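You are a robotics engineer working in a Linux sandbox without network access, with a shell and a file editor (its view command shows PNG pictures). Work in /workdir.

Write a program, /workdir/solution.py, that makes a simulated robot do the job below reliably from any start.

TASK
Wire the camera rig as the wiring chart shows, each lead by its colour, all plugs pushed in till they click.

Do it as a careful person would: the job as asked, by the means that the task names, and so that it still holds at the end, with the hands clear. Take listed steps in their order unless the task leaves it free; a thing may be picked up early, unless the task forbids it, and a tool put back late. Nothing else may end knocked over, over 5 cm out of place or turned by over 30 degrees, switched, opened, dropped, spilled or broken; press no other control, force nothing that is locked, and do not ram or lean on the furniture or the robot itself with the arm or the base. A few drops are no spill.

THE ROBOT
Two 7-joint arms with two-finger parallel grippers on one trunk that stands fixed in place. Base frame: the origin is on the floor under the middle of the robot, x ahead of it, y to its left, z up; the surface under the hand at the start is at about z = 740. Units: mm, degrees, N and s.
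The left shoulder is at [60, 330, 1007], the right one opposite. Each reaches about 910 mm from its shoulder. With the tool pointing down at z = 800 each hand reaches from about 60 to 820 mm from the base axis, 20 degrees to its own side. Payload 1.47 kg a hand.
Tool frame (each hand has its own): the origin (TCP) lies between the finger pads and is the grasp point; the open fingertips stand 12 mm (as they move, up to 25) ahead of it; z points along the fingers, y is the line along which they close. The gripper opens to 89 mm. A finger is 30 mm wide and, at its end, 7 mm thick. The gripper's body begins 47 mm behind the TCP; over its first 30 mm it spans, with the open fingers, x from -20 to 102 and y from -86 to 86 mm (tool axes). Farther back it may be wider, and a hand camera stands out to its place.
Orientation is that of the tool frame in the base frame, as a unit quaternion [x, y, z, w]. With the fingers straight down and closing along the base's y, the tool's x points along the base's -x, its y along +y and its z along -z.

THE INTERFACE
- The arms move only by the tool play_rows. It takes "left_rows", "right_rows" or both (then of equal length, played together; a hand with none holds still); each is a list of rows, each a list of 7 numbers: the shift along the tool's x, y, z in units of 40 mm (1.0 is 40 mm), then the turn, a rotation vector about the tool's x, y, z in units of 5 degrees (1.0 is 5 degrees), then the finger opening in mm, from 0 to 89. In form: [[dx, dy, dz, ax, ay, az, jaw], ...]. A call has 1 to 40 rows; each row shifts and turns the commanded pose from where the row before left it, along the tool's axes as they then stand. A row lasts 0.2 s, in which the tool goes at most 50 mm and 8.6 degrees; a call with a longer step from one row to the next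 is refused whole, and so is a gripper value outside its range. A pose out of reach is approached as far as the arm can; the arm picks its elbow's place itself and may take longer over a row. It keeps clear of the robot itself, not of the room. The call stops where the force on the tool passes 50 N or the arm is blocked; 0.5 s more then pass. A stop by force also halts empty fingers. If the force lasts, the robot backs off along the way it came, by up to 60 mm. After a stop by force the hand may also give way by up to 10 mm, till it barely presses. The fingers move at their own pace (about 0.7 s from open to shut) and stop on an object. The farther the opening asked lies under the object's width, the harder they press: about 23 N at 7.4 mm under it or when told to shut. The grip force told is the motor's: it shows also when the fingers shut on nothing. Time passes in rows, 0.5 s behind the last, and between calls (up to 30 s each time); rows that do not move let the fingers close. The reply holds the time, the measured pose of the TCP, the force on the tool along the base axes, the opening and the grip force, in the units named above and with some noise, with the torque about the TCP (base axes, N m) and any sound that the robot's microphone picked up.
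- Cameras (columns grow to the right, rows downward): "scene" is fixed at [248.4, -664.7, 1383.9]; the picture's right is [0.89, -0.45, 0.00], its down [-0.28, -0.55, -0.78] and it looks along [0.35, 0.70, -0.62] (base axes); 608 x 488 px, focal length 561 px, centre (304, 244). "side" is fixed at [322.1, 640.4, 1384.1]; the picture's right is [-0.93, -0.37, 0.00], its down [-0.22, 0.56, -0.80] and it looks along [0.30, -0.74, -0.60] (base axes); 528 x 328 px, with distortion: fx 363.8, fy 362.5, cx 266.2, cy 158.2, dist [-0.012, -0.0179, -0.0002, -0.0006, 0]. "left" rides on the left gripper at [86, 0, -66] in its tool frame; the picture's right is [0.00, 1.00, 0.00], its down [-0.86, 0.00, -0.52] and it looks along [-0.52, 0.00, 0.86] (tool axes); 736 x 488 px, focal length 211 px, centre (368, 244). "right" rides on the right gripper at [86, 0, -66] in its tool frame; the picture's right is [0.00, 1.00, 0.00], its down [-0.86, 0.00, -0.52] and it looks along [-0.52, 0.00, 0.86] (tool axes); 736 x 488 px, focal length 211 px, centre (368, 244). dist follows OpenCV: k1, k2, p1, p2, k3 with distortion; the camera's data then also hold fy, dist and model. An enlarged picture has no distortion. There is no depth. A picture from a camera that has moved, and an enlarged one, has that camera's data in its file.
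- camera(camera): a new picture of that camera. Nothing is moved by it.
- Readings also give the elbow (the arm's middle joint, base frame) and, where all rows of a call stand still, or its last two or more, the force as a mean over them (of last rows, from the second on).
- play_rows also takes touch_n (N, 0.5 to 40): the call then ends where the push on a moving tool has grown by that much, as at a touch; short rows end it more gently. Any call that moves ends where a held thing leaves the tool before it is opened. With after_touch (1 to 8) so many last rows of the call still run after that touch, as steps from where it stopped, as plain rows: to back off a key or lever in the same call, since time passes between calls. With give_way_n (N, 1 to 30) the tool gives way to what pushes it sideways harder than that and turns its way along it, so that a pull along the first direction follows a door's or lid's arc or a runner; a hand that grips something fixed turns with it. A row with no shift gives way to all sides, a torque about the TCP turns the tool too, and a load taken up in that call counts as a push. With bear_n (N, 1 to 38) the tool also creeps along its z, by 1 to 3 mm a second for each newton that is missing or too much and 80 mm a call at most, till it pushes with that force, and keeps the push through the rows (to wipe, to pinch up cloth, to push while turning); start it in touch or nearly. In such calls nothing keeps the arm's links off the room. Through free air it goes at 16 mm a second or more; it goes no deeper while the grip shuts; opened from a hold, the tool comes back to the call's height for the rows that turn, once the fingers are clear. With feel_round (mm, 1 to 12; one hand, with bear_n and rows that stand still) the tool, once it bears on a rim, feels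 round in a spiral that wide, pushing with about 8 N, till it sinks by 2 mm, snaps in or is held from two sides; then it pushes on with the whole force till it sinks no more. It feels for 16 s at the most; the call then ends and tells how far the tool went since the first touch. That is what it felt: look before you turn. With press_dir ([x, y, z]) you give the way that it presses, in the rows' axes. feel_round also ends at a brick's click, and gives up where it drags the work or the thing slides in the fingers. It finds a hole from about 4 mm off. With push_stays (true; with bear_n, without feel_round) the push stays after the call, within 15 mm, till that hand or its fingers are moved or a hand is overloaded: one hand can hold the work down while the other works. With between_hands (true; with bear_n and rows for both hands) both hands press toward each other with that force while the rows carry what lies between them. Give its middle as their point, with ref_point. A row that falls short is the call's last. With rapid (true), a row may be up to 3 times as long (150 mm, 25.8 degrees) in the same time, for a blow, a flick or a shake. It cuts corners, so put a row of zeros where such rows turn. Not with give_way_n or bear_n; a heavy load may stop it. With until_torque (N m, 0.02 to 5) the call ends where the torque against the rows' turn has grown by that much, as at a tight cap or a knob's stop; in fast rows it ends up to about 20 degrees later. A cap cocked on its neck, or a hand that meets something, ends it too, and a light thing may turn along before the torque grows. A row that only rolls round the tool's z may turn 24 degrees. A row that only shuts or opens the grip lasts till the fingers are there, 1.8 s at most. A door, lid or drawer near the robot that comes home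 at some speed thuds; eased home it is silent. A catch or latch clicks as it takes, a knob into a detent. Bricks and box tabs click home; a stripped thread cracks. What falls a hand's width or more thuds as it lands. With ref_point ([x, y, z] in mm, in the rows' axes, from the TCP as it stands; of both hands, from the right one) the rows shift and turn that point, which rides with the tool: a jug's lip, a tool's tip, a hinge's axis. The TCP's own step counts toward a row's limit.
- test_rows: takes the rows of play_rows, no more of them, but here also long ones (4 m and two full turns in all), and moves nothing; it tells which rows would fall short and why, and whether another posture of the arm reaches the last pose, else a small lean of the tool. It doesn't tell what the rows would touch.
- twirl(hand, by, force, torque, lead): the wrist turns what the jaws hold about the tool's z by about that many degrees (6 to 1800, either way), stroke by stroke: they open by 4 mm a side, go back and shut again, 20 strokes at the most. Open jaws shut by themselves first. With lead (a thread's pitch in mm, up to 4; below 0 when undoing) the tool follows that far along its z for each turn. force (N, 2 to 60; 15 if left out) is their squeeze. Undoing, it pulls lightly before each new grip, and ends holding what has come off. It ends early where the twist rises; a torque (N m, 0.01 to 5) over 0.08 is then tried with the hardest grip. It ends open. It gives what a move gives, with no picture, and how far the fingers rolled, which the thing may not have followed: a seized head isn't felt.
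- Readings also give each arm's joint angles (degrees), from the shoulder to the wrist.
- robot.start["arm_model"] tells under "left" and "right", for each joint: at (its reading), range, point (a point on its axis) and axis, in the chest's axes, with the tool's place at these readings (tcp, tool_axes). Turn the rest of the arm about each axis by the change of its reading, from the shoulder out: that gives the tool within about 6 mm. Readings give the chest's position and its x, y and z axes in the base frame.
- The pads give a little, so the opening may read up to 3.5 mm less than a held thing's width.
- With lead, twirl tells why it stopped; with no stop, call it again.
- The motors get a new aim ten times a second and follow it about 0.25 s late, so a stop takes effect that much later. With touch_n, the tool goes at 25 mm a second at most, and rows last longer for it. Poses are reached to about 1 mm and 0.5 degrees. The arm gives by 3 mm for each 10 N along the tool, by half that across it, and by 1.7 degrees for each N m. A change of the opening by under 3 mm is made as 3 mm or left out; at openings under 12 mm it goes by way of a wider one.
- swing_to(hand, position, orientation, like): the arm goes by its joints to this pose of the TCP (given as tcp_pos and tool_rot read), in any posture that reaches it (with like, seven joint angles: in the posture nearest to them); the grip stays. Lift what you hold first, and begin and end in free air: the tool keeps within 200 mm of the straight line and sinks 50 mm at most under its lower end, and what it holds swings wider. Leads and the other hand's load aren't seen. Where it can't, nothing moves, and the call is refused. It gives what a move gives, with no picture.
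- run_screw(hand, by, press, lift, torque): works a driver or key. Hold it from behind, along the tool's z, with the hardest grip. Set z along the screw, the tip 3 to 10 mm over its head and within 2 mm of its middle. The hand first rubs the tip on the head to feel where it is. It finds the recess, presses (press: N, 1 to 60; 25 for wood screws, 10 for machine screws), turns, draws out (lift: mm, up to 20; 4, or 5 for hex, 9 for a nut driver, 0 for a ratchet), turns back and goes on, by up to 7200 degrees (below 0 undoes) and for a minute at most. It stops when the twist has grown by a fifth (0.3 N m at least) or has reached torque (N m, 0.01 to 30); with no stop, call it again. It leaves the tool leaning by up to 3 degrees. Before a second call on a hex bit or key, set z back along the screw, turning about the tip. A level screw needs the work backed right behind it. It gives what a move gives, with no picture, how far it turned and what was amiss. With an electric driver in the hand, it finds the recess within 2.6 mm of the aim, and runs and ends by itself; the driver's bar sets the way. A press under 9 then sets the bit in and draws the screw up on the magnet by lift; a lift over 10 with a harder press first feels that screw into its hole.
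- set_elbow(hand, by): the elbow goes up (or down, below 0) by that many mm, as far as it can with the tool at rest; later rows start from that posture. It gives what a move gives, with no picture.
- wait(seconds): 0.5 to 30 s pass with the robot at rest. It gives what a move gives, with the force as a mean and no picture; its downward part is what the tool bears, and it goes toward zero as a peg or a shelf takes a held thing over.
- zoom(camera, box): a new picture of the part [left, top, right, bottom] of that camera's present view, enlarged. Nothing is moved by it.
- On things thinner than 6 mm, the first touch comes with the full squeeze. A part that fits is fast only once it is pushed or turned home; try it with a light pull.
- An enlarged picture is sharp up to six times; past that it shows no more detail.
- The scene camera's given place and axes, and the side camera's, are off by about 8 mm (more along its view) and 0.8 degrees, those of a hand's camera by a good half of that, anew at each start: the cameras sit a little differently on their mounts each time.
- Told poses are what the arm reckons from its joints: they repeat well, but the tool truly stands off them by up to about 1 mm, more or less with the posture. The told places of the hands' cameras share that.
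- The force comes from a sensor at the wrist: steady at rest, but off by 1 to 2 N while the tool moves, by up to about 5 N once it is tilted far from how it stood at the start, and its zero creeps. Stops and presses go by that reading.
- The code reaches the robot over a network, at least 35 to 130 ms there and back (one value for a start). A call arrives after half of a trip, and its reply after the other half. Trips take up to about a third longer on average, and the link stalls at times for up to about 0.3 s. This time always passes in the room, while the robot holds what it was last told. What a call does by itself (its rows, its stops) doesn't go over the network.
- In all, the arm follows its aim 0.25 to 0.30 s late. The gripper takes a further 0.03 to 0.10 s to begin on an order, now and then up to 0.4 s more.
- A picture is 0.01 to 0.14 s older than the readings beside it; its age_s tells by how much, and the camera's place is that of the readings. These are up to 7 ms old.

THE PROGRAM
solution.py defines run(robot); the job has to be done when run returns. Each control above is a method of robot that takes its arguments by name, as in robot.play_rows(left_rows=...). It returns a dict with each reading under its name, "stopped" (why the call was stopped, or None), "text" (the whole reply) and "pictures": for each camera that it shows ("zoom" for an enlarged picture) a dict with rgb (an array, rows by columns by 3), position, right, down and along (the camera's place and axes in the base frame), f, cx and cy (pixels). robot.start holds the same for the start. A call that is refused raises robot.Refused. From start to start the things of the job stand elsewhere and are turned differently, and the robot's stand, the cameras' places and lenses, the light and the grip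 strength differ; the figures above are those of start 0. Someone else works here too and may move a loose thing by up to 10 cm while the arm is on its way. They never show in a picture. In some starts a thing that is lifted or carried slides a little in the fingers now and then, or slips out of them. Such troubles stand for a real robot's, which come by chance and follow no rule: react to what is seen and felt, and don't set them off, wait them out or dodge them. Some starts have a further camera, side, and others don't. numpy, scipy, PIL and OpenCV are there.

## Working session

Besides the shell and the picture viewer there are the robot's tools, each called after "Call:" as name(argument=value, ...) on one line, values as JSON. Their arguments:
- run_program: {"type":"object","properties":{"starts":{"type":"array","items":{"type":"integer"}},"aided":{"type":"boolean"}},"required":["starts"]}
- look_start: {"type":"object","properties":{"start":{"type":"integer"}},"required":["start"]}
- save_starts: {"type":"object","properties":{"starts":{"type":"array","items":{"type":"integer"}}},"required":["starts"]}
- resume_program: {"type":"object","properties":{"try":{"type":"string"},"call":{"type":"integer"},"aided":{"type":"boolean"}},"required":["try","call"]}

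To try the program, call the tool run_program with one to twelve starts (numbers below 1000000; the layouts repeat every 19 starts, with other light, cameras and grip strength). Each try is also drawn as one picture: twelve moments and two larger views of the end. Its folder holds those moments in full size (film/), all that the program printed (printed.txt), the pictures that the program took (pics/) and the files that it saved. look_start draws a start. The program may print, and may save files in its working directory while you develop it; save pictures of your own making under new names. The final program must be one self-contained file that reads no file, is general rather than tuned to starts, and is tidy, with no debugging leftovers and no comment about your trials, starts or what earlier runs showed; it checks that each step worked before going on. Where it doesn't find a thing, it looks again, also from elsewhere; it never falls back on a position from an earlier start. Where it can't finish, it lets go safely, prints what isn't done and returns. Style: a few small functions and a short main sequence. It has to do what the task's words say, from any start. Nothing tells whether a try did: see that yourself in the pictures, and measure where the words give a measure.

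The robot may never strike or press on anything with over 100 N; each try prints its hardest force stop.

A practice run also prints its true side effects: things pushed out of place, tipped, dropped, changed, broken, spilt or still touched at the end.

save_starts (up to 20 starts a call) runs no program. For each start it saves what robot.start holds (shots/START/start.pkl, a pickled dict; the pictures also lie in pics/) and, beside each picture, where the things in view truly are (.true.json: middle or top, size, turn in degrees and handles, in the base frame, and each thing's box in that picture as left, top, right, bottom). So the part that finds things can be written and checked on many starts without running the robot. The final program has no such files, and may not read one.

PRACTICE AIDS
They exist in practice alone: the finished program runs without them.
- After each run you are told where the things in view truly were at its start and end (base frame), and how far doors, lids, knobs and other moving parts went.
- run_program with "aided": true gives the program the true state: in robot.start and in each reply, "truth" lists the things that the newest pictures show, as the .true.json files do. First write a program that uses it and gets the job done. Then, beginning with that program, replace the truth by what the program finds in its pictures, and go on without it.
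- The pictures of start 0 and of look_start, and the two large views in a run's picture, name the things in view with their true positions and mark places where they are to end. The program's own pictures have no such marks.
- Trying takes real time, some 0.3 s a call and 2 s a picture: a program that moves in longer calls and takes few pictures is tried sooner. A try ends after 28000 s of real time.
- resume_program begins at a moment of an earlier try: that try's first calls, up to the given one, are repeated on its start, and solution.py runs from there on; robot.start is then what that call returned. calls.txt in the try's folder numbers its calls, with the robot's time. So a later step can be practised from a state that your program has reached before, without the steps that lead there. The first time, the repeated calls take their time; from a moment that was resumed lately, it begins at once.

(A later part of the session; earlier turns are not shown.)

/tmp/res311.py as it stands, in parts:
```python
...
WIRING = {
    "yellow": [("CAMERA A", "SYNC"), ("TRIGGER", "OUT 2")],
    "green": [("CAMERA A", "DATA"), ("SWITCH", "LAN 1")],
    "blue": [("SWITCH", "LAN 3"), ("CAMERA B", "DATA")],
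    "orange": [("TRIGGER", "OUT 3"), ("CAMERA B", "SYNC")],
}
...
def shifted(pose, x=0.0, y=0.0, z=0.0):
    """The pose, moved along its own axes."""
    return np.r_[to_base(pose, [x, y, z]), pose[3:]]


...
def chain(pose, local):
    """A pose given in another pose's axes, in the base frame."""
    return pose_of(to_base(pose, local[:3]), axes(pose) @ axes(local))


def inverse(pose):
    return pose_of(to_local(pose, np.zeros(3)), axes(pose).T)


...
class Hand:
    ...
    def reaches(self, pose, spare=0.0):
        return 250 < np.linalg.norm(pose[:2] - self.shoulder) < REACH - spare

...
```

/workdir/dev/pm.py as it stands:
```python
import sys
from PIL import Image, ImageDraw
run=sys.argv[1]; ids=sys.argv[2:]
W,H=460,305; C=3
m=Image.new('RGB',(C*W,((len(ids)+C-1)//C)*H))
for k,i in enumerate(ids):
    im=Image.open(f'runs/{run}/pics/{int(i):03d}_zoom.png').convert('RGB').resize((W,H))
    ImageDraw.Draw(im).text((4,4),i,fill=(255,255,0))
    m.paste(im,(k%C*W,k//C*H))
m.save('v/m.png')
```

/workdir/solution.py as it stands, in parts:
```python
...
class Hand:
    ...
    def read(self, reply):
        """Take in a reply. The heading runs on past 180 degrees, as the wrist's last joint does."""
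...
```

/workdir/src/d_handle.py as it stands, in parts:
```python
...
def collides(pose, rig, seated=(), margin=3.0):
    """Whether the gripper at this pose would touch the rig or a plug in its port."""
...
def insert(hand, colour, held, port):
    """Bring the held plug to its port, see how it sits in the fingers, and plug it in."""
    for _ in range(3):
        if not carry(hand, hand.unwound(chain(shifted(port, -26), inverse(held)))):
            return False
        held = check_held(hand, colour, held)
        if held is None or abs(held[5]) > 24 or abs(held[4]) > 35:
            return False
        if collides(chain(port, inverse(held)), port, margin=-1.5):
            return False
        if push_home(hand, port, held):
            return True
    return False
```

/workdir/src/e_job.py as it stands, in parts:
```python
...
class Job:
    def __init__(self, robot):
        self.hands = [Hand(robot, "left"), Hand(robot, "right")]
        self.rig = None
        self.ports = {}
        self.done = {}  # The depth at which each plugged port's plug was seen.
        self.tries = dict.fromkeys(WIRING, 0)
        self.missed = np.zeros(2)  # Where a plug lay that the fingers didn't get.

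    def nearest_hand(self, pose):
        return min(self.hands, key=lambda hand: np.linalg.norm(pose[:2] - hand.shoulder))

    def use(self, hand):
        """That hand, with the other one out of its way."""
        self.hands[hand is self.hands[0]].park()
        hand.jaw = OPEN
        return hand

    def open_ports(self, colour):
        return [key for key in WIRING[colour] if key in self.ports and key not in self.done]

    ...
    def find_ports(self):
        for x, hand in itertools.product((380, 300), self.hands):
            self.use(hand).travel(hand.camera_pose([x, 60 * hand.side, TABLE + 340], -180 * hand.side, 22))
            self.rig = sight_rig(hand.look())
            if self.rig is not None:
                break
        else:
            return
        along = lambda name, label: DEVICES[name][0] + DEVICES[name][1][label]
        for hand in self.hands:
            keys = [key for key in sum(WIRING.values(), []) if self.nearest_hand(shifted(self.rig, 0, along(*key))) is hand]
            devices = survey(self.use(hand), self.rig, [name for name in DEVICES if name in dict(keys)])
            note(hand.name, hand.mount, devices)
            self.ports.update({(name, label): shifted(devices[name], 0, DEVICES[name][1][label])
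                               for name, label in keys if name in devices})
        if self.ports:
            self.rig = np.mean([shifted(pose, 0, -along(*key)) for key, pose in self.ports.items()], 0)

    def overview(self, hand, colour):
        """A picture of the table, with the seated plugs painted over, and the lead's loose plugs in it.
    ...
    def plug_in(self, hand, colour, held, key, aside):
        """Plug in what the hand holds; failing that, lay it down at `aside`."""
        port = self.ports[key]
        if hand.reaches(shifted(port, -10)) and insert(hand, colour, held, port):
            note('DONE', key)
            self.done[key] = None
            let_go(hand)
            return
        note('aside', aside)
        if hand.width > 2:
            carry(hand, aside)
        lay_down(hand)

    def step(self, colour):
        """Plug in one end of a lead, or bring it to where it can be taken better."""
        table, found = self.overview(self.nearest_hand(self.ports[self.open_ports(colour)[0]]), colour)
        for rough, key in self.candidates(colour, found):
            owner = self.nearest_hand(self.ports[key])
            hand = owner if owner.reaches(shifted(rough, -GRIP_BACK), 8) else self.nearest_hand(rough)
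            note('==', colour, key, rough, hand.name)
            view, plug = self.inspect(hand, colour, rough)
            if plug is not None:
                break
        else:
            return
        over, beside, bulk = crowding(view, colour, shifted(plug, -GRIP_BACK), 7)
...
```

Call:
run_program(starts=[316,317,318,319,320,321,322,323,326,327,330,341])

```text
start 316: the program ran to its end; ended at 925 s after 544 calls; force stops 0; side effects: none; picture: runs/031_start316/film.png
truly, at the start (base frame, mm): yellow lead middle [677.0, 218.0, 776.0]; yellow plug middle [587.0, 93.0, 746.0], turned 155.0 degrees; yellow plug middle [628.0, 74.0, 746.0], turned 155.0 degrees; green lead middle [621.0, -232.0, 743.0]; green plug middle [592.0, -73.0, 746.0], turned 3.0 degrees; green plug middle [636.0, -71.0, 746.0], turned 3.0 degrees; orange lead middle [519.0, 221.0, 743.0]; orange plug middle [444.0, 77.0, 746.0], turned 160.0 degrees; orange plug middle [486.0, 62.0, 746.0], turned 160.0 degrees; blue lead middle [492.0, -257.0, 743.0]; blue plug middle [479.0, -95.0, 746.0], turned -3.0 degrees; blue plug middle [523.0, -98.0, 746.0], turned -3.0 degrees
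truly, at the end (base frame, mm): yellow lead middle [565.0, 234.0, 783.0]; yellow plug middle [688.0, 90.0, 790.0], turned 90.0 degrees; yellow plug middle [688.0, 293.0, 790.0], turned -90.0 degrees; green lead middle [546.0, 108.0, 761.0]; green plug middle [687.0, 257.0, 790.0], turned -90.0 degrees; green plug middle [687.0, -37.0, 790.0], turned -90.0 degrees; orange lead middle [548.0, -106.0, 764.0]; orange plug middle [688.0, -267.0, 790.0], turned -90.0 degrees; orange plug middle [688.0, 50.0, 790.0], turned -90.0 degrees; blue lead middle [535.0, -212.0, 761.0]; blue plug middle [688.0, -114.0, 790.0], turned -90.0 degrees; blue plug middle [688.0, -303.0, 790.0], turned -90.0 degrees

start 317: the program ran to its end; ended at 938 s after 544 calls; force stops 0; side effects: none; picture: runs/031_start317/film.png
truly, at the start (base frame, mm): yellow lead middle [664.0, 253.0, 743.0]; yellow plug middle [609.0, 111.0, 746.0], turned 150.0 degrees; yellow plug middle [647.0, 89.0, 746.0], turned 150.0 degrees; green lead middle [624.0, -242.0, 743.0]; green plug middle [589.0, -84.0, 746.0], turned 5.0 degrees; green plug middle [632.0, -80.0, 746.0], turned 5.0 degrees; orange lead middle [513.0, 210.0, 743.0]; orange plug middle [467.0, 55.0, 746.0], turned 172.0 degrees; orange plug middle [511.0, 48.0, 746.0], turned 172.0 degrees; blue lead middle [497.0, -261.0, 743.0]; blue plug middle [481.0, -100.0, 746.0], turned -2.0 degrees; blue plug middle [525.0, -101.0, 746.0], turned -2.0 degrees
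truly, at the end (base frame, mm): yellow lead middle [537.0, 177.0, 760.0]; yellow plug middle [688.0, 90.0, 790.0], turned -90.0 degrees; yellow plug middle [688.0, 293.0, 790.0], turned -90.0 degrees; green lead middle [545.0, 108.0, 763.0]; green plug middle [687.0, 257.0, 790.0], turned -90.0 degrees; green plug middle [687.0, -37.0, 790.0], turned -90.0 degrees; orange lead middle [549.0, -108.0, 764.0]; orange plug middle [688.0, -267.0, 790.0], turned -90.0 degrees; orange plug middle [688.0, 50.0, 790.0], turned -90.0 degrees; blue lead middle [535.0, -212.0, 761.0]; blue plug middle [688.0, -114.0, 790.0], turned -90.0 degrees; blue plug middle [688.0, -303.0, 790.0], turned -90.0 degrees

start 318: the program ran to its end; ended at 947 s after 548 calls; force stops 0; side effects: none; picture: runs/031_start318/film.png
truly, at the start (base frame, mm): yellow lead middle [629.0, 289.0, 743.0]; yellow plug middle [621.0, 133.0, 746.0], turned 173.0 degrees; yellow plug middle [665.0, 128.0, 746.0], turned 173.0 degrees; green lead middle [640.0, -167.0, 743.0]; green plug middle [580.0, -17.0, 746.0], turned 14.0 degrees; green plug middle [623.0, -6.0, 746.0], turned 14.0 degrees; orange lead middle [490.0, 323.0, 743.0]; orange plug middle [494.0, 161.0, 746.0], turned -171.0 degrees; orange plug middle [537.0, 168.0, 746.0], turned -171.0 degrees; blue lead middle [430.0, -197.0, 743.0]; blue plug middle [488.0, -46.0, 746.0], turned -29.0 degrees; blue plug middle [526.0, -67.0, 746.0], turned -29.0 degrees
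truly, at the end (base frame, mm): yellow lead middle [536.0, 232.0, 761.0]; yellow plug middle [688.0, 140.0, 790.0], turned -90.0 degrees; yellow plug middle [688.0, 343.0, 790.0], turned -90.0 degrees; green lead middle [546.0, 157.0, 763.0]; green plug middle [688.0, 307.0, 790.0], turned -90.0 degrees; green plug middle [687.0, 12.0, 790.0], turned -90.0 degrees; orange lead middle [548.0, -57.0, 764.0]; orange plug middle [688.0, -217.0, 790.0], turned -90.0 degrees; orange plug middle [688.0, 100.0, 790.0], turned -90.0 degrees; blue lead middle [535.0, -163.0, 761.0]; blue plug middle [688.0, -64.0, 790.0], turned -90.0 degrees; blue plug middle [688.0, -253.0, 790.0], turned -90.0 degrees

start 319: the program ran to its end; ended at 918 s after 549 calls; force stops 0; side effects: none; picture: runs/031_start319/film.png
truly, at the start (base frame, mm): yellow lead middle [589.0, 270.0, 743.0]; yellow plug middle [589.0, 108.0, 746.0], turned -172.0 degrees; yellow plug middle [633.0, 114.0, 746.0], turned -172.0 degrees; green lead middle [659.0, -163.0, 743.0]; green plug middle [629.0, -12.0, 746.0], turned 16.0 degrees; green plug middle [671.0, 1.0, 746.0], turned 16.0 degrees; orange lead middle [471.0, 274.0, 743.0]; orange plug middle [482.0, 113.0, 746.0], turned -168.0 degrees; orange plug middle [525.0, 122.0, 746.0], turned -168.0 degrees; blue lead middle [425.0, -128.0, 743.0]; blue plug middle [472.0, 26.0, 746.0], turned -25.0 degrees; blue plug middle [512.0, 8.0, 746.0], turned -25.0 degrees
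truly, at the end (base frame, mm): yellow lead middle [536.0, 246.0, 760.0]; yellow plug middle [688.0, 140.0, 790.0], turned -90.0 degrees; yellow plug middle [688.0, 343.0, 790.0], turned -90.0 degrees; green lead middle [545.0, 168.0, 763.0]; green plug middle [687.0, 307.0, 790.0], turned -90.0 degrees; green plug middle [687.0, 13.0, 790.0], turned -92.0 degrees; orange lead middle [548.0, -56.0, 764.0]; orange plug middle [688.0, -217.0, 790.0], turned -90.0 degrees; orange plug middle [688.0, 100.0, 790.0], turned -90.0 degrees; blue lead middle [535.0, -162.0, 761.0]; blue plug middle [688.0, -64.0, 790.0], turned -90.0 degrees; blue plug middle [688.0, -253.0, 790.0], turned -90.0 degrees

start 320: the program ran to its end; ended at 924 s after 543 calls; force stops 0; side effects: none; picture: runs/031_start320/film.png
truly, at the start (base frame, mm): yellow lead middle [664.0, 242.0, 743.0]; yellow plug middle [616.0, 95.0, 746.0], turned 156.0 degrees; yellow plug middle [656.0, 77.0, 746.0], turned 156.0 degrees; green lead middle [656.0, -236.0, 743.0]; green plug middle [606.0, -90.0, 746.0], turned 24.0 degrees; green plug middle [646.0, -72.0, 746.0], turned 24.0 degrees; orange lead middle [530.0, 169.0, 743.0]; orange plug middle [558.0, 9.0, 746.0], turned -162.0 degrees; orange plug middle [600.0, 22.0, 746.0], turned -162.0 degrees; blue lead middle [465.0, -343.0, 743.0]; blue plug middle [471.0, -181.0, 746.0], turned -10.0 degrees; blue plug middle [514.0, -189.0, 746.0], turned -10.0 degrees
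truly, at the end (base frame, mm): yellow lead middle [537.0, 177.0, 761.0]; yellow plug middle [688.0, 90.0, 790.0], turned -90.0 degrees; yellow plug middle [688.0, 293.0, 790.0], turned -90.0 degrees; green lead middle [546.0, 118.0, 763.0]; green plug middle [687.0, 257.0, 790.0], turned -90.0 degrees; green plug middle [688.0, -37.0, 790.0], turned -90.0 degrees; orange lead middle [549.0, -107.0, 764.0]; orange plug middle [688.0, -267.0, 790.0], turned -90.0 degrees; orange plug middle [688.0, 50.0, 790.0], turned -90.0 degrees; blue lead middle [535.0, -212.0, 761.0]; blue plug middle [688.0, -114.0, 790.0], turned -90.0 degrees; blue plug middle [688.0, -303.0, 790.0], turned -90.0 degrees

start 321: the program ran to its end; ended at 982 s after 560 calls; force stops 0; side effects: none; picture: runs/031_start321/film.png
truly, at the start (base frame, mm): yellow lead middle [582.0, 250.0, 743.0]; yellow plug middle [604.0, 91.0, 746.0], turned -169.0 degrees; yellow plug middle [647.0, 99.0, 746.0], turned -160.0 degrees; green lead middle [644.0, -291.0, 743.0]; green plug middle [590.0, -138.0, 746.0], turned 12.0 degrees; green plug middle [633.0, -129.0, 746.0], turned 12.0 degrees; orange lead middle [491.0, 302.0, 744.0]; orange plug middle [485.0, 127.0, 746.0], turned -179.0 degrees; orange plug middle [527.0, 160.0, 746.0], turned -178.0 degrees; blue lead middle [472.0, -214.0, 743.0]; blue plug middle [496.0, -55.0, 746.0], turned -17.0 degrees; blue plug middle [539.0, -67.0, 746.0], turned -17.0 degrees
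truly, at the end (base frame, mm): yellow lead middle [536.0, 195.0, 760.0]; yellow plug middle [688.0, 90.0, 790.0], turned -90.0 degrees; yellow plug middle [688.0, 293.0, 790.0], turned -90.0 degrees; green lead middle [546.0, 108.0, 763.0]; green plug middle [687.0, 257.0, 790.0], turned -90.0 degrees; green plug middle [687.0, -37.0, 790.0], turned -90.0 degrees; orange lead middle [548.0, -106.0, 764.0]; orange plug middle [688.0, -267.0, 790.0], turned -90.0 degrees; orange plug middle [688.0, 50.0, 790.0], turned -90.0 degrees; blue lead middle [535.0, -212.0, 761.0]; blue plug middle [688.0, -114.0, 790.0], turned -90.0 degrees; blue plug middle [688.0, -303.0, 790.0], turned -90.0 degrees

start 322: the program ran to its end; ended at 958 s after 548 calls; force stops 0; side effects: none; picture: runs/031_start322/film.png
truly, at the start (base frame, mm): yellow lead middle [655.0, 264.0, 743.0]; yellow plug middle [590.0, 123.0, 747.0], turned 149.0 degrees; yellow plug middle [634.0, 100.0, 746.0], turned 149.0 degrees; green lead middle [656.0, -223.0, 744.0]; green plug middle [612.0, -75.0, 746.0], turned 20.0 degrees; green plug middle [653.0, -60.0, 746.0], turned 20.0 degrees; orange lead middle [579.0, 163.0, 743.0]; orange plug middle [569.0, 2.0, 746.0], turned -176.0 degrees; orange plug middle [612.0, 5.0, 746.0], turned -176.0 degrees; blue lead middle [618.0, -282.0, 743.0]; blue plug middle [514.0, -158.0, 746.0], turned 32.0 degrees; blue plug middle [552.0, -135.0, 746.0], turned 32.0 degrees
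truly, at the end (base frame, mm): yellow lead middle [538.0, 173.0, 761.0]; yellow plug middle [688.0, 90.0, 790.0], turned -90.0 degrees; yellow plug middle [688.0, 293.0, 790.0], turned -90.0 degrees; green lead middle [547.0, 123.0, 763.0]; green plug middle [687.0, 257.0, 790.0], turned -90.0 degrees; green plug middle [688.0, -37.0, 790.0], turned -90.0 degrees; orange lead middle [549.0, -106.0, 764.0]; orange plug middle [688.0, -267.0, 790.0], turned -90.0 degrees; orange plug middle [688.0, 50.0, 790.0], turned -90.0 degrees; blue lead middle [535.0, -212.0, 761.0]; blue plug middle [688.0, -114.0, 790.0], turned -90.0 degrees; blue plug middle [688.0, -303.0, 790.0], turned -90.0 degrees

start 323: the program ran to its end; ended at 1071 s after 618 calls; force stops 0; side effects: none; picture: runs/031_start323/film.png
truly, at the start (base frame, mm): yellow lead middle [428.0, 110.0, 743.0]; yellow plug middle [510.0, -38.0, 746.0], turned -145.0 degrees; yellow plug middle [537.0, 1.0, 746.0], turned -151.0 degrees; green lead middle [606.0, -342.0, 744.0]; green plug middle [622.0, -181.0, 746.0], turned -13.0 degrees; green plug middle [665.0, -192.0, 746.0], turned -13.0 degrees; orange lead middle [429.0, 230.0, 744.0]; orange plug middle [462.0, 65.0, 746.0], turned -157.0 degrees; orange plug middle [514.0, 97.0, 746.0], turned -158.0 degrees; blue lead middle [532.0, -351.0, 744.0]; blue plug middle [486.0, -194.0, 746.0], turned 9.0 degrees; blue plug middle [528.0, -193.0, 746.0], turned 3.0 degrees
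truly, at the end (base frame, mm): yellow lead middle [536.0, 189.0, 760.0]; yellow plug middle [688.0, 90.0, 790.0], turned -90.0 degrees; yellow plug middle [688.0, 293.0, 790.0], turned -90.0 degrees; green lead middle [549.0, 91.0, 763.0]; green plug middle [687.0, 257.0, 790.0], turned -90.0 degrees; green plug middle [687.0, -38.0, 790.0], turned -90.0 degrees; orange lead middle [549.0, -106.0, 764.0]; orange plug middle [688.0, -267.0, 790.0], turned -90.0 degrees; orange plug middle [688.0, 50.0, 790.0], turned -90.0 degrees; blue lead middle [561.0, -147.0, 764.0]; blue plug middle [688.0, -113.0, 790.0], turned -90.0 degrees; blue plug middle [688.0, -303.0, 790.0], turned -90.0 degrees

start 326: the program ran to its end; ended at 880 s after 524 calls; force stops 0; side effects: none; picture: runs/031_start326/film.png
truly, at the start (base frame, mm): yellow lead middle [643.0, 282.0, 743.0]; yellow plug middle [622.0, 129.0, 746.0], turned 167.0 degrees; yellow plug middle [665.0, 119.0, 746.0], turned 167.0 degrees; green lead middle [634.0, -195.0, 743.0]; green plug middle [595.0, -48.0, 746.0], turned 23.0 degrees; green plug middle [637.0, -31.0, 746.0], turned 22.0 degrees; orange lead middle [550.0, 289.0, 743.0]; orange plug middle [512.0, 132.0, 746.0], turned 174.0 degrees; orange plug middle [556.0, 127.0, 746.0], turned 174.0 degrees; blue lead middle [602.0, -116.0, 743.0]; blue plug middle [530.0, 29.0, 746.0], turned 18.0 degrees; blue plug middle [572.0, 43.0, 746.0], turned 21.0 degrees
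truly, at the end (base frame, mm): yellow lead middle [536.0, 231.0, 761.0]; yellow plug middle [688.0, 140.0, 790.0], turned -90.0 degrees; yellow plug middle [688.0, 343.0, 790.0], turned -90.0 degrees; green lead middle [546.0, 168.0, 764.0]; green plug middle [687.0, 307.0, 790.0], turned -90.0 degrees; green plug middle [687.0, 12.0, 790.0], turned -90.0 degrees; orange lead middle [548.0, -56.0, 764.0]; orange plug middle [688.0, -217.0, 790.0], turned -90.0 degrees; orange plug middle [688.0, 100.0, 790.0], turned -90.0 degrees; blue lead middle [535.0, -162.0, 761.0]; blue plug middle [688.0, -64.0, 790.0], turned -90.0 degrees; blue plug middle [688.0, -253.0, 790.0], turned -90.0 degrees

start 327: the program ran to its end; ended at 1062 s after 595 calls; force stops 0; side effects: none; picture: runs/031_start327/film.png
truly, at the start (base frame, mm): yellow lead middle [548.0, 317.0, 743.0]; yellow plug middle [584.0, 160.0, 746.0], turned -159.0 degrees; yellow plug middle [625.0, 175.0, 746.0], turned -159.0 degrees; green lead middle [618.0, -157.0, 743.0]; green plug middle [616.0, 5.0, 746.0], turned -3.0 degrees; green plug middle [659.0, 0.0, 746.0], turned -7.0 degrees; orange lead middle [622.0, 226.0, 746.0]; orange plug middle [524.0, 100.0, 746.0], turned 153.0 degrees; orange plug middle [563.0, 81.0, 746.0], turned 153.0 degrees; blue lead middle [580.0, -257.0, 744.0]; blue plug middle [503.0, -108.0, 746.0], turned 21.0 degrees; blue plug middle [538.0, -111.0, 747.0], turned 25.0 degrees
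truly, at the end (base frame, mm): yellow lead middle [554.0, 233.0, 762.0]; yellow plug middle [688.0, 343.0, 790.0], turned -90.0 degrees; yellow plug middle [688.0, 140.0, 790.0], turned -90.0 degrees; green lead middle [546.0, 166.0, 763.0]; green plug middle [687.0, 307.0, 790.0], turned -90.0 degrees; green plug middle [687.0, 12.0, 790.0], turned -91.0 degrees; orange lead middle [549.0, -52.0, 765.0]; orange plug middle [688.0, -217.0, 790.0], turned -90.0 degrees; orange plug middle [688.0, 100.0, 790.0], turned -90.0 degrees; blue lead middle [535.0, -162.0, 761.0]; blue plug middle [688.0, -64.0, 790.0], turned -90.0 degrees; blue plug middle [688.0, -253.0, 790.0], turned -90.0 degrees

start 330: the program ran to its end; ended at 2088 s after 1285 calls; force stops 0; side effects: none; picture: runs/031_start330/film.png
truly, at the start (base frame, mm): yellow lead middle [580.0, 221.0, 743.0]; yellow plug middle [596.0, 59.0, 746.0], turned -166.0 degrees; yellow plug middle [639.0, 70.0, 746.0], turned -166.0 degrees; green lead middle [649.0, -318.0, 743.0]; green plug middle [626.0, -159.0, 746.0], turned 0.0 degrees; green plug middle [670.0, -158.0, 746.0], turned 1.0 degrees; orange lead middle [461.0, 174.0, 743.0]; orange plug middle [453.0, 12.0, 746.0], turned -175.0 degrees; orange plug middle [497.0, 16.0, 746.0], turned -175.0 degrees; blue lead middle [576.0, -226.0, 743.0]; blue plug middle [523.0, -85.0, 746.0], turned 31.0 degrees; blue plug middle [561.0, -62.0, 746.0], turned 31.0 degrees
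truly, at the end (base frame, mm): yellow lead middle [536.0, 144.0, 759.0]; yellow plug middle [688.0, 40.0, 790.0], turned -90.0 degrees; yellow plug middle [688.0, 243.0, 790.0], turned -90.0 degrees; green lead middle [546.0, 60.0, 760.0]; green plug middle [687.0, 207.0, 790.0], turned -90.0 degrees; green plug middle [688.0, -87.0, 790.0], turned -90.0 degrees; orange lead middle [476.0, 114.0, 750.0]; orange plug middle [342.0, 13.0, 747.0], turned 155.0 degrees; orange plug middle [503.0, -79.0, 747.0], turned 172.0 degrees; blue lead middle [536.0, -241.0, 762.0]; blue plug middle [688.0, -164.0, 790.0], turned -90.0 degrees; blue plug middle [688.0, -353.0, 790.0], turned -90.0 degrees
Not done: the orange lead is not in TRIGGER OUT 3.
Not done: the orange lead is not in CAMERA B SYNC.

start 341: the program ran to its end; ended at 952 s after 551 calls; force stops 0; side effects: none; picture: runs/031_start341/film.png
truly, at the start (base frame, mm): yellow lead middle [655.0, 264.0, 743.0]; yellow plug middle [590.0, 123.0, 747.0], turned 149.0 degrees; yellow plug middle [634.0, 100.0, 746.0], turned 149.0 degrees; green lead middle [656.0, -223.0, 744.0]; green plug middle [611.0, -75.0, 746.0], turned 20.0 degrees; green plug middle [653.0, -60.0, 746.0], turned 20.0 degrees; orange lead middle [579.0, 163.0, 743.0]; orange plug middle [569.0, 1.0, 746.0], turned -176.0 degrees; orange plug middle [612.0, 4.0, 746.0], turned -176.0 degrees; blue lead middle [618.0, -283.0, 743.0]; blue plug middle [514.0, -158.0, 746.0], turned 32.0 degrees; blue plug middle [552.0, -135.0, 746.0], turned 32.0 degrees
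truly, at the end (base frame, mm): yellow lead middle [538.0, 173.0, 761.0]; yellow plug middle [688.0, 90.0, 790.0], turned -90.0 degrees; yellow plug middle [688.0, 293.0, 790.0], turned -90.0 degrees; green lead middle [546.0, 123.0, 763.0]; green plug middle [687.0, 257.0, 790.0], turned -90.0 degrees; green plug middle [687.0, -38.0, 790.0], turned -90.0 degrees; orange lead middle [548.0, -107.0, 764.0]; orange plug middle [688.0, -267.0, 790.0], turned -91.0 degrees; orange plug middle [688.0, 50.0, 790.0], turned -90.0 degrees; blue lead middle [535.0, -213.0, 761.0]; blue plug middle [688.0, -114.0, 790.0], turned -90.0 degrees; blue plug middle [688.0, -303.0, 790.0], turned -90.0 degrees
```

```bash
cd /workdir; ls runs/031_start330/pics/*zoom.png | xargs -n1 basename | sed 's/_zoom.png//' | sort -n | tr '\n' ' '
```

```text
012 015 019 023 027 030 039 042 046 051 054 058 066 078 100 111 131 134 144 165 172 192 198 208 228 235 253 260 266 270 284 294 297 304 308 321 332 336 345 349 362 373 379 385 390 401 416 431 437 443 447 459 470 473 479 483 495 505 508 515 519 540 543 549 553 571 574 580 584 603 606 612 616 634 637 643 647 665 668 674 678 697 700 703 709 713 731 734 740 744 761 764 768 771 774 777 783 786 789 795 801 805 824 827 833 837 855 858 864 868 886 889 895 900 917 920 926 930 948 951 957 961 978 981 984 990 995 1012 1015 1021 1025 1044 1047 1050 1053 1056 1059 1065 1068 1071 1077 1083 1087 1106 1109 1115 1119 1136 1139 1145 1149 1168 1171 1177 1181 1198 1201 1207 1211 1230 1233 1239 1243 1260 1263 1269 1273 1293 1296 1302 1306 1325 1328 1331 1334 1337 1340 1347 1350 1353 
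```

```bash
cd /workdir && python dev/pm.py 031_start330 066 131 508 515 519 543 549 553 580 584 1302 1306
```

```text
(no output)
```

View /workdir/v/m.png

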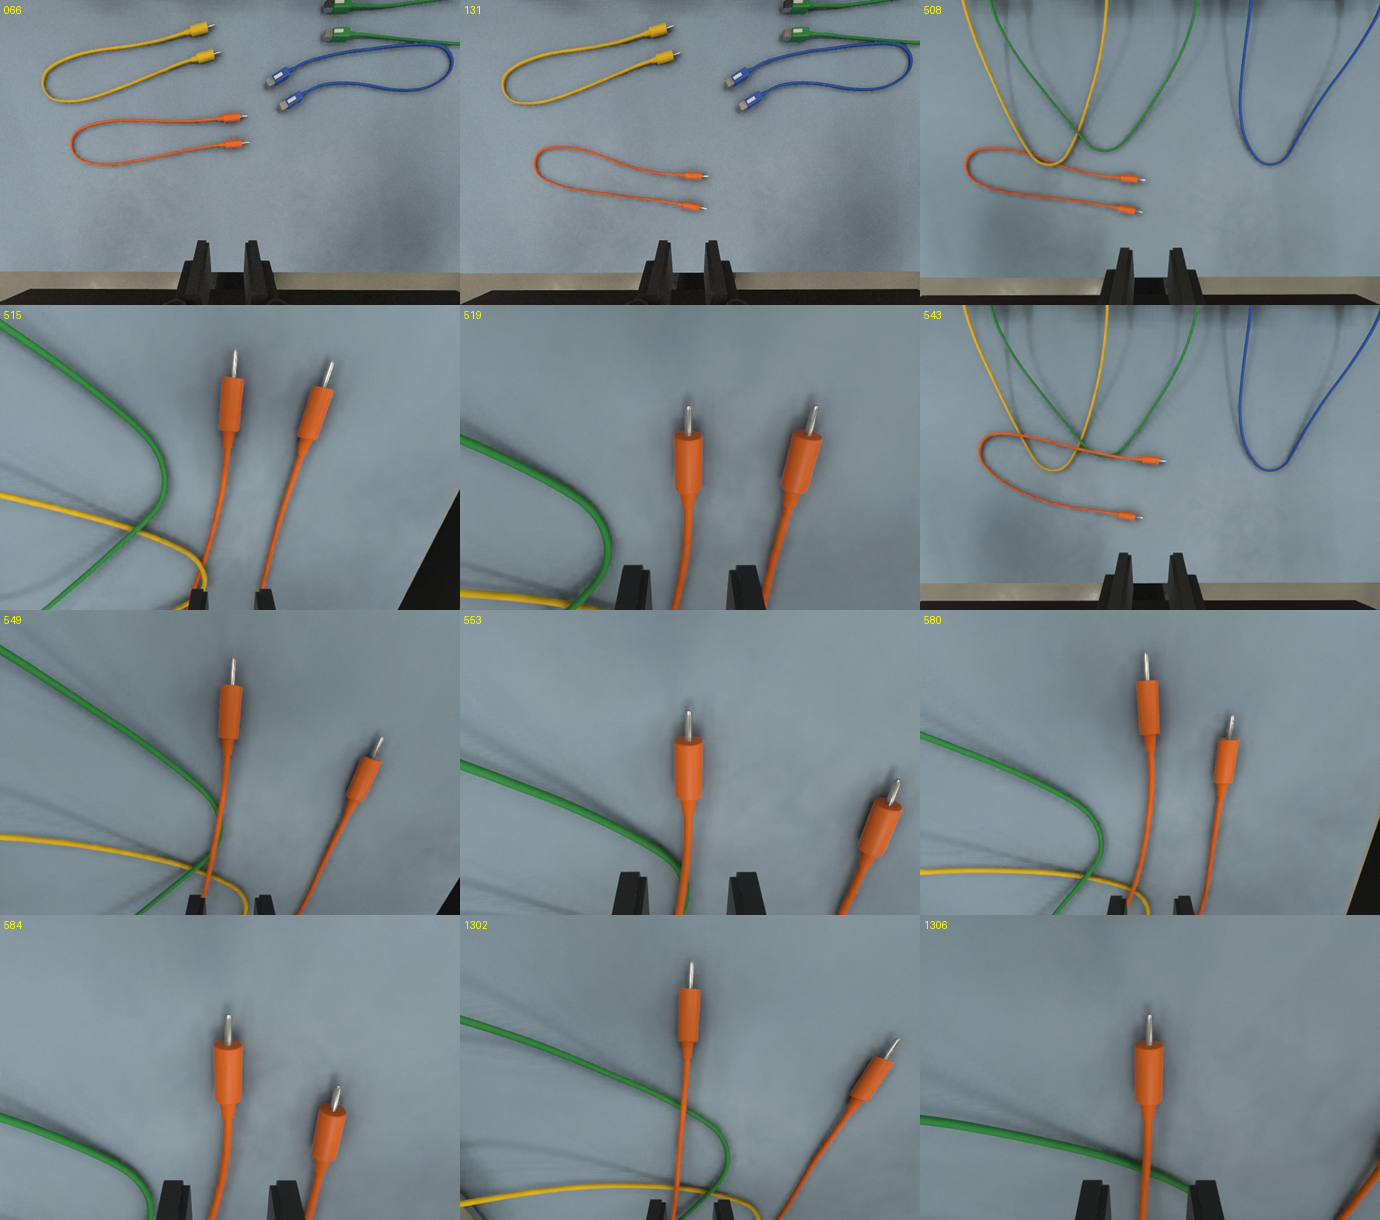

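```bash
cd /workdir && for r in 031_start330 030_start311 030_start309; do python dev/mk_resume2.py $r '[]' 'pass' | grep 'OUT 3' | python -c "
import sys,re,numpy as np
p=np.array([float(x) for x in re.search(r'\[(.*)\]',sys.stdin.read())[1].split()])
print('$r',p[:3],[round(float(np.hypot(p[0]-10-60,p[1]-s)),1) for s in (330,-330)])"; done; cp final_030.py solution.py; sed -n '470,542p' runs/030_start311/calls.txt | awk '{printf "%s:%s%s ",$1,$2,($4=="play_rows"?"":$4)}'
```

```text
031_start330 [ 7.014e+02 -4.000e-01  7.925e+02] [712.6, 712.3]
030_start311 [ 6.990e+02 -2.000e-01  7.902e+02] [710.4, 710.2]
030_start309 [699.5  -0.9 789.8] [711.2, 710.3]
470:823.5 471:824.6 472:826.3 473:829.1 474:830.0 475:831.5 476:835.2 477:846.4 478:847.3 479:847.4zoom 480:849.5 481:850.4 482:851.2 483:853.5 484:854.4 485:855.2 486:858.5 487:861.4 488:862.4 489:867.3 490:868.3 491:870.1 492:871.9 493:872.8 494:873.7 495:873.8zoom 496:875.9 497:876.8 498:880.0 499:881.4 500:882.4 501:887.2 502:888.1 503:889.7 504:891.5 505:892.3 506:893.2 507:893.4zoom 508:895.6 509:896.5 510:898.6 511:899.5 512:900.4 513:904.1 514:906.2 515:907.2 516:912.1 517:913.0 518:913.9 519:914.8 520:915.9 521:918.5 522:921.9 523:924.0 524:925.1 525:926.0 526:928.9 527:931.1 528:932.2 529:936.9 530:937.8 531:940.1 532:942.0 533:951.8 534:957.3 535:958.8 536:960.3 537:962.6 538:964.9 539:968.3 540:969.2 541:969.3zoom 542:972.2 
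```

```bash
cd /workdir && python - <<'E'
def sub(p,old,new,n=1):
    s=open(p).read(); assert s.count(old)==n,(p,old,s.count(old)); open(p,'w').write(s.replace(old,new))
p='src/e_job.py'
sub(p,'''        self.ports = {}
''','''        self.ports = {}
        self.owners = {}  # The hand that measures and serves each port.
''')
sub(p,'''        for hand in self.hands:
            keys = [key for key in sum(WIRING.values(), []) if self.nearest_hand(shifted(self.rig, 0, along(*key))) is hand]
''','''        self.owners = {key: self.nearest_hand(shifted(self.rig, 0, along(*key))) for key in sum(WIRING.values(), [])}
        for hand in self.hands:
            keys = [key for key, owner in self.owners.items() if owner is hand]
''')
sub(p,'''        if hand.reaches(shifted(port, -10)) and insert(hand, colour, held, port):
''','''        if (hand is self.owners[key] or hand.reaches(port)) and insert(hand, colour, held, port):
''')
sub(p,'self.overview(self.nearest_hand(self.ports[self.open_ports(colour)[0]]), colour)','self.overview(self.owners[self.open_ports(colour)[0]], colour)')
sub(p,'owner = self.nearest_hand(self.ports[key])','owner = self.owners[key]')
sub(p,'''        port = self.ports[key]
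        hand = self.use(self.nearest_hand(port))
''','''        port, hand = self.ports[key], self.use(self.owners[key])
''')
sub('src/d_handle.py','''        if collides(chain(port, inverse(held)), port, margin=-1.5):''','''        if collides(chain(port, inverse(held)), port, margin=-1.5):''')
E
grep -n 'nearest_hand\|reaches(' src/*.py | cut -c1-170; awk 'length>125{print FILENAME": "FNR": "$0}' src/*.py; ./build.sh; python -c "print([(s,s%19) for s in (311,330,349,368,387,328,347,366,331,337,338,346)])"
```

```text
src/a_base.py:167:    def reaches(self, pose, spare=0.0):
src/e_job.py:19:    def nearest_hand(self, pose):
src/e_job.py:36:        return hand.unwound(pose) if pose is not None and hand.reaches(pose) else None
src/e_job.py:47:        self.owners = {key: self.nearest_hand(shifted(self.rig, 0, along(*key))) for key in sum(WIRING.values(), [])}
src/e_job.py:88:        if not hand.reaches(above, 10):
src/e_job.py:175:        if (hand is self.owners[key] or hand.reaches(port)) and insert(hand, colour, held, port):
src/e_job.py:190:            hand = owner if owner.reaches(shifted(rough, -GRIP_BACK), 8) else self.nearest_hand(rough)
src/e_job.py:229:            hand = self.nearest_hand(rough)
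src/d_handle.py: 115:     fingers = [to_base(hand.pose, block([-15, 15], [side * (hand.width / 2 - 1.2), side * 15], [-25, 10])) for side in (-1, 1)]
[(311, 7), (330, 7), (349, 7), (368, 7), (387, 7), (328, 5), (347, 5), (366, 5), (331, 8), (337, 14), (338, 15), (346, 4)]
```

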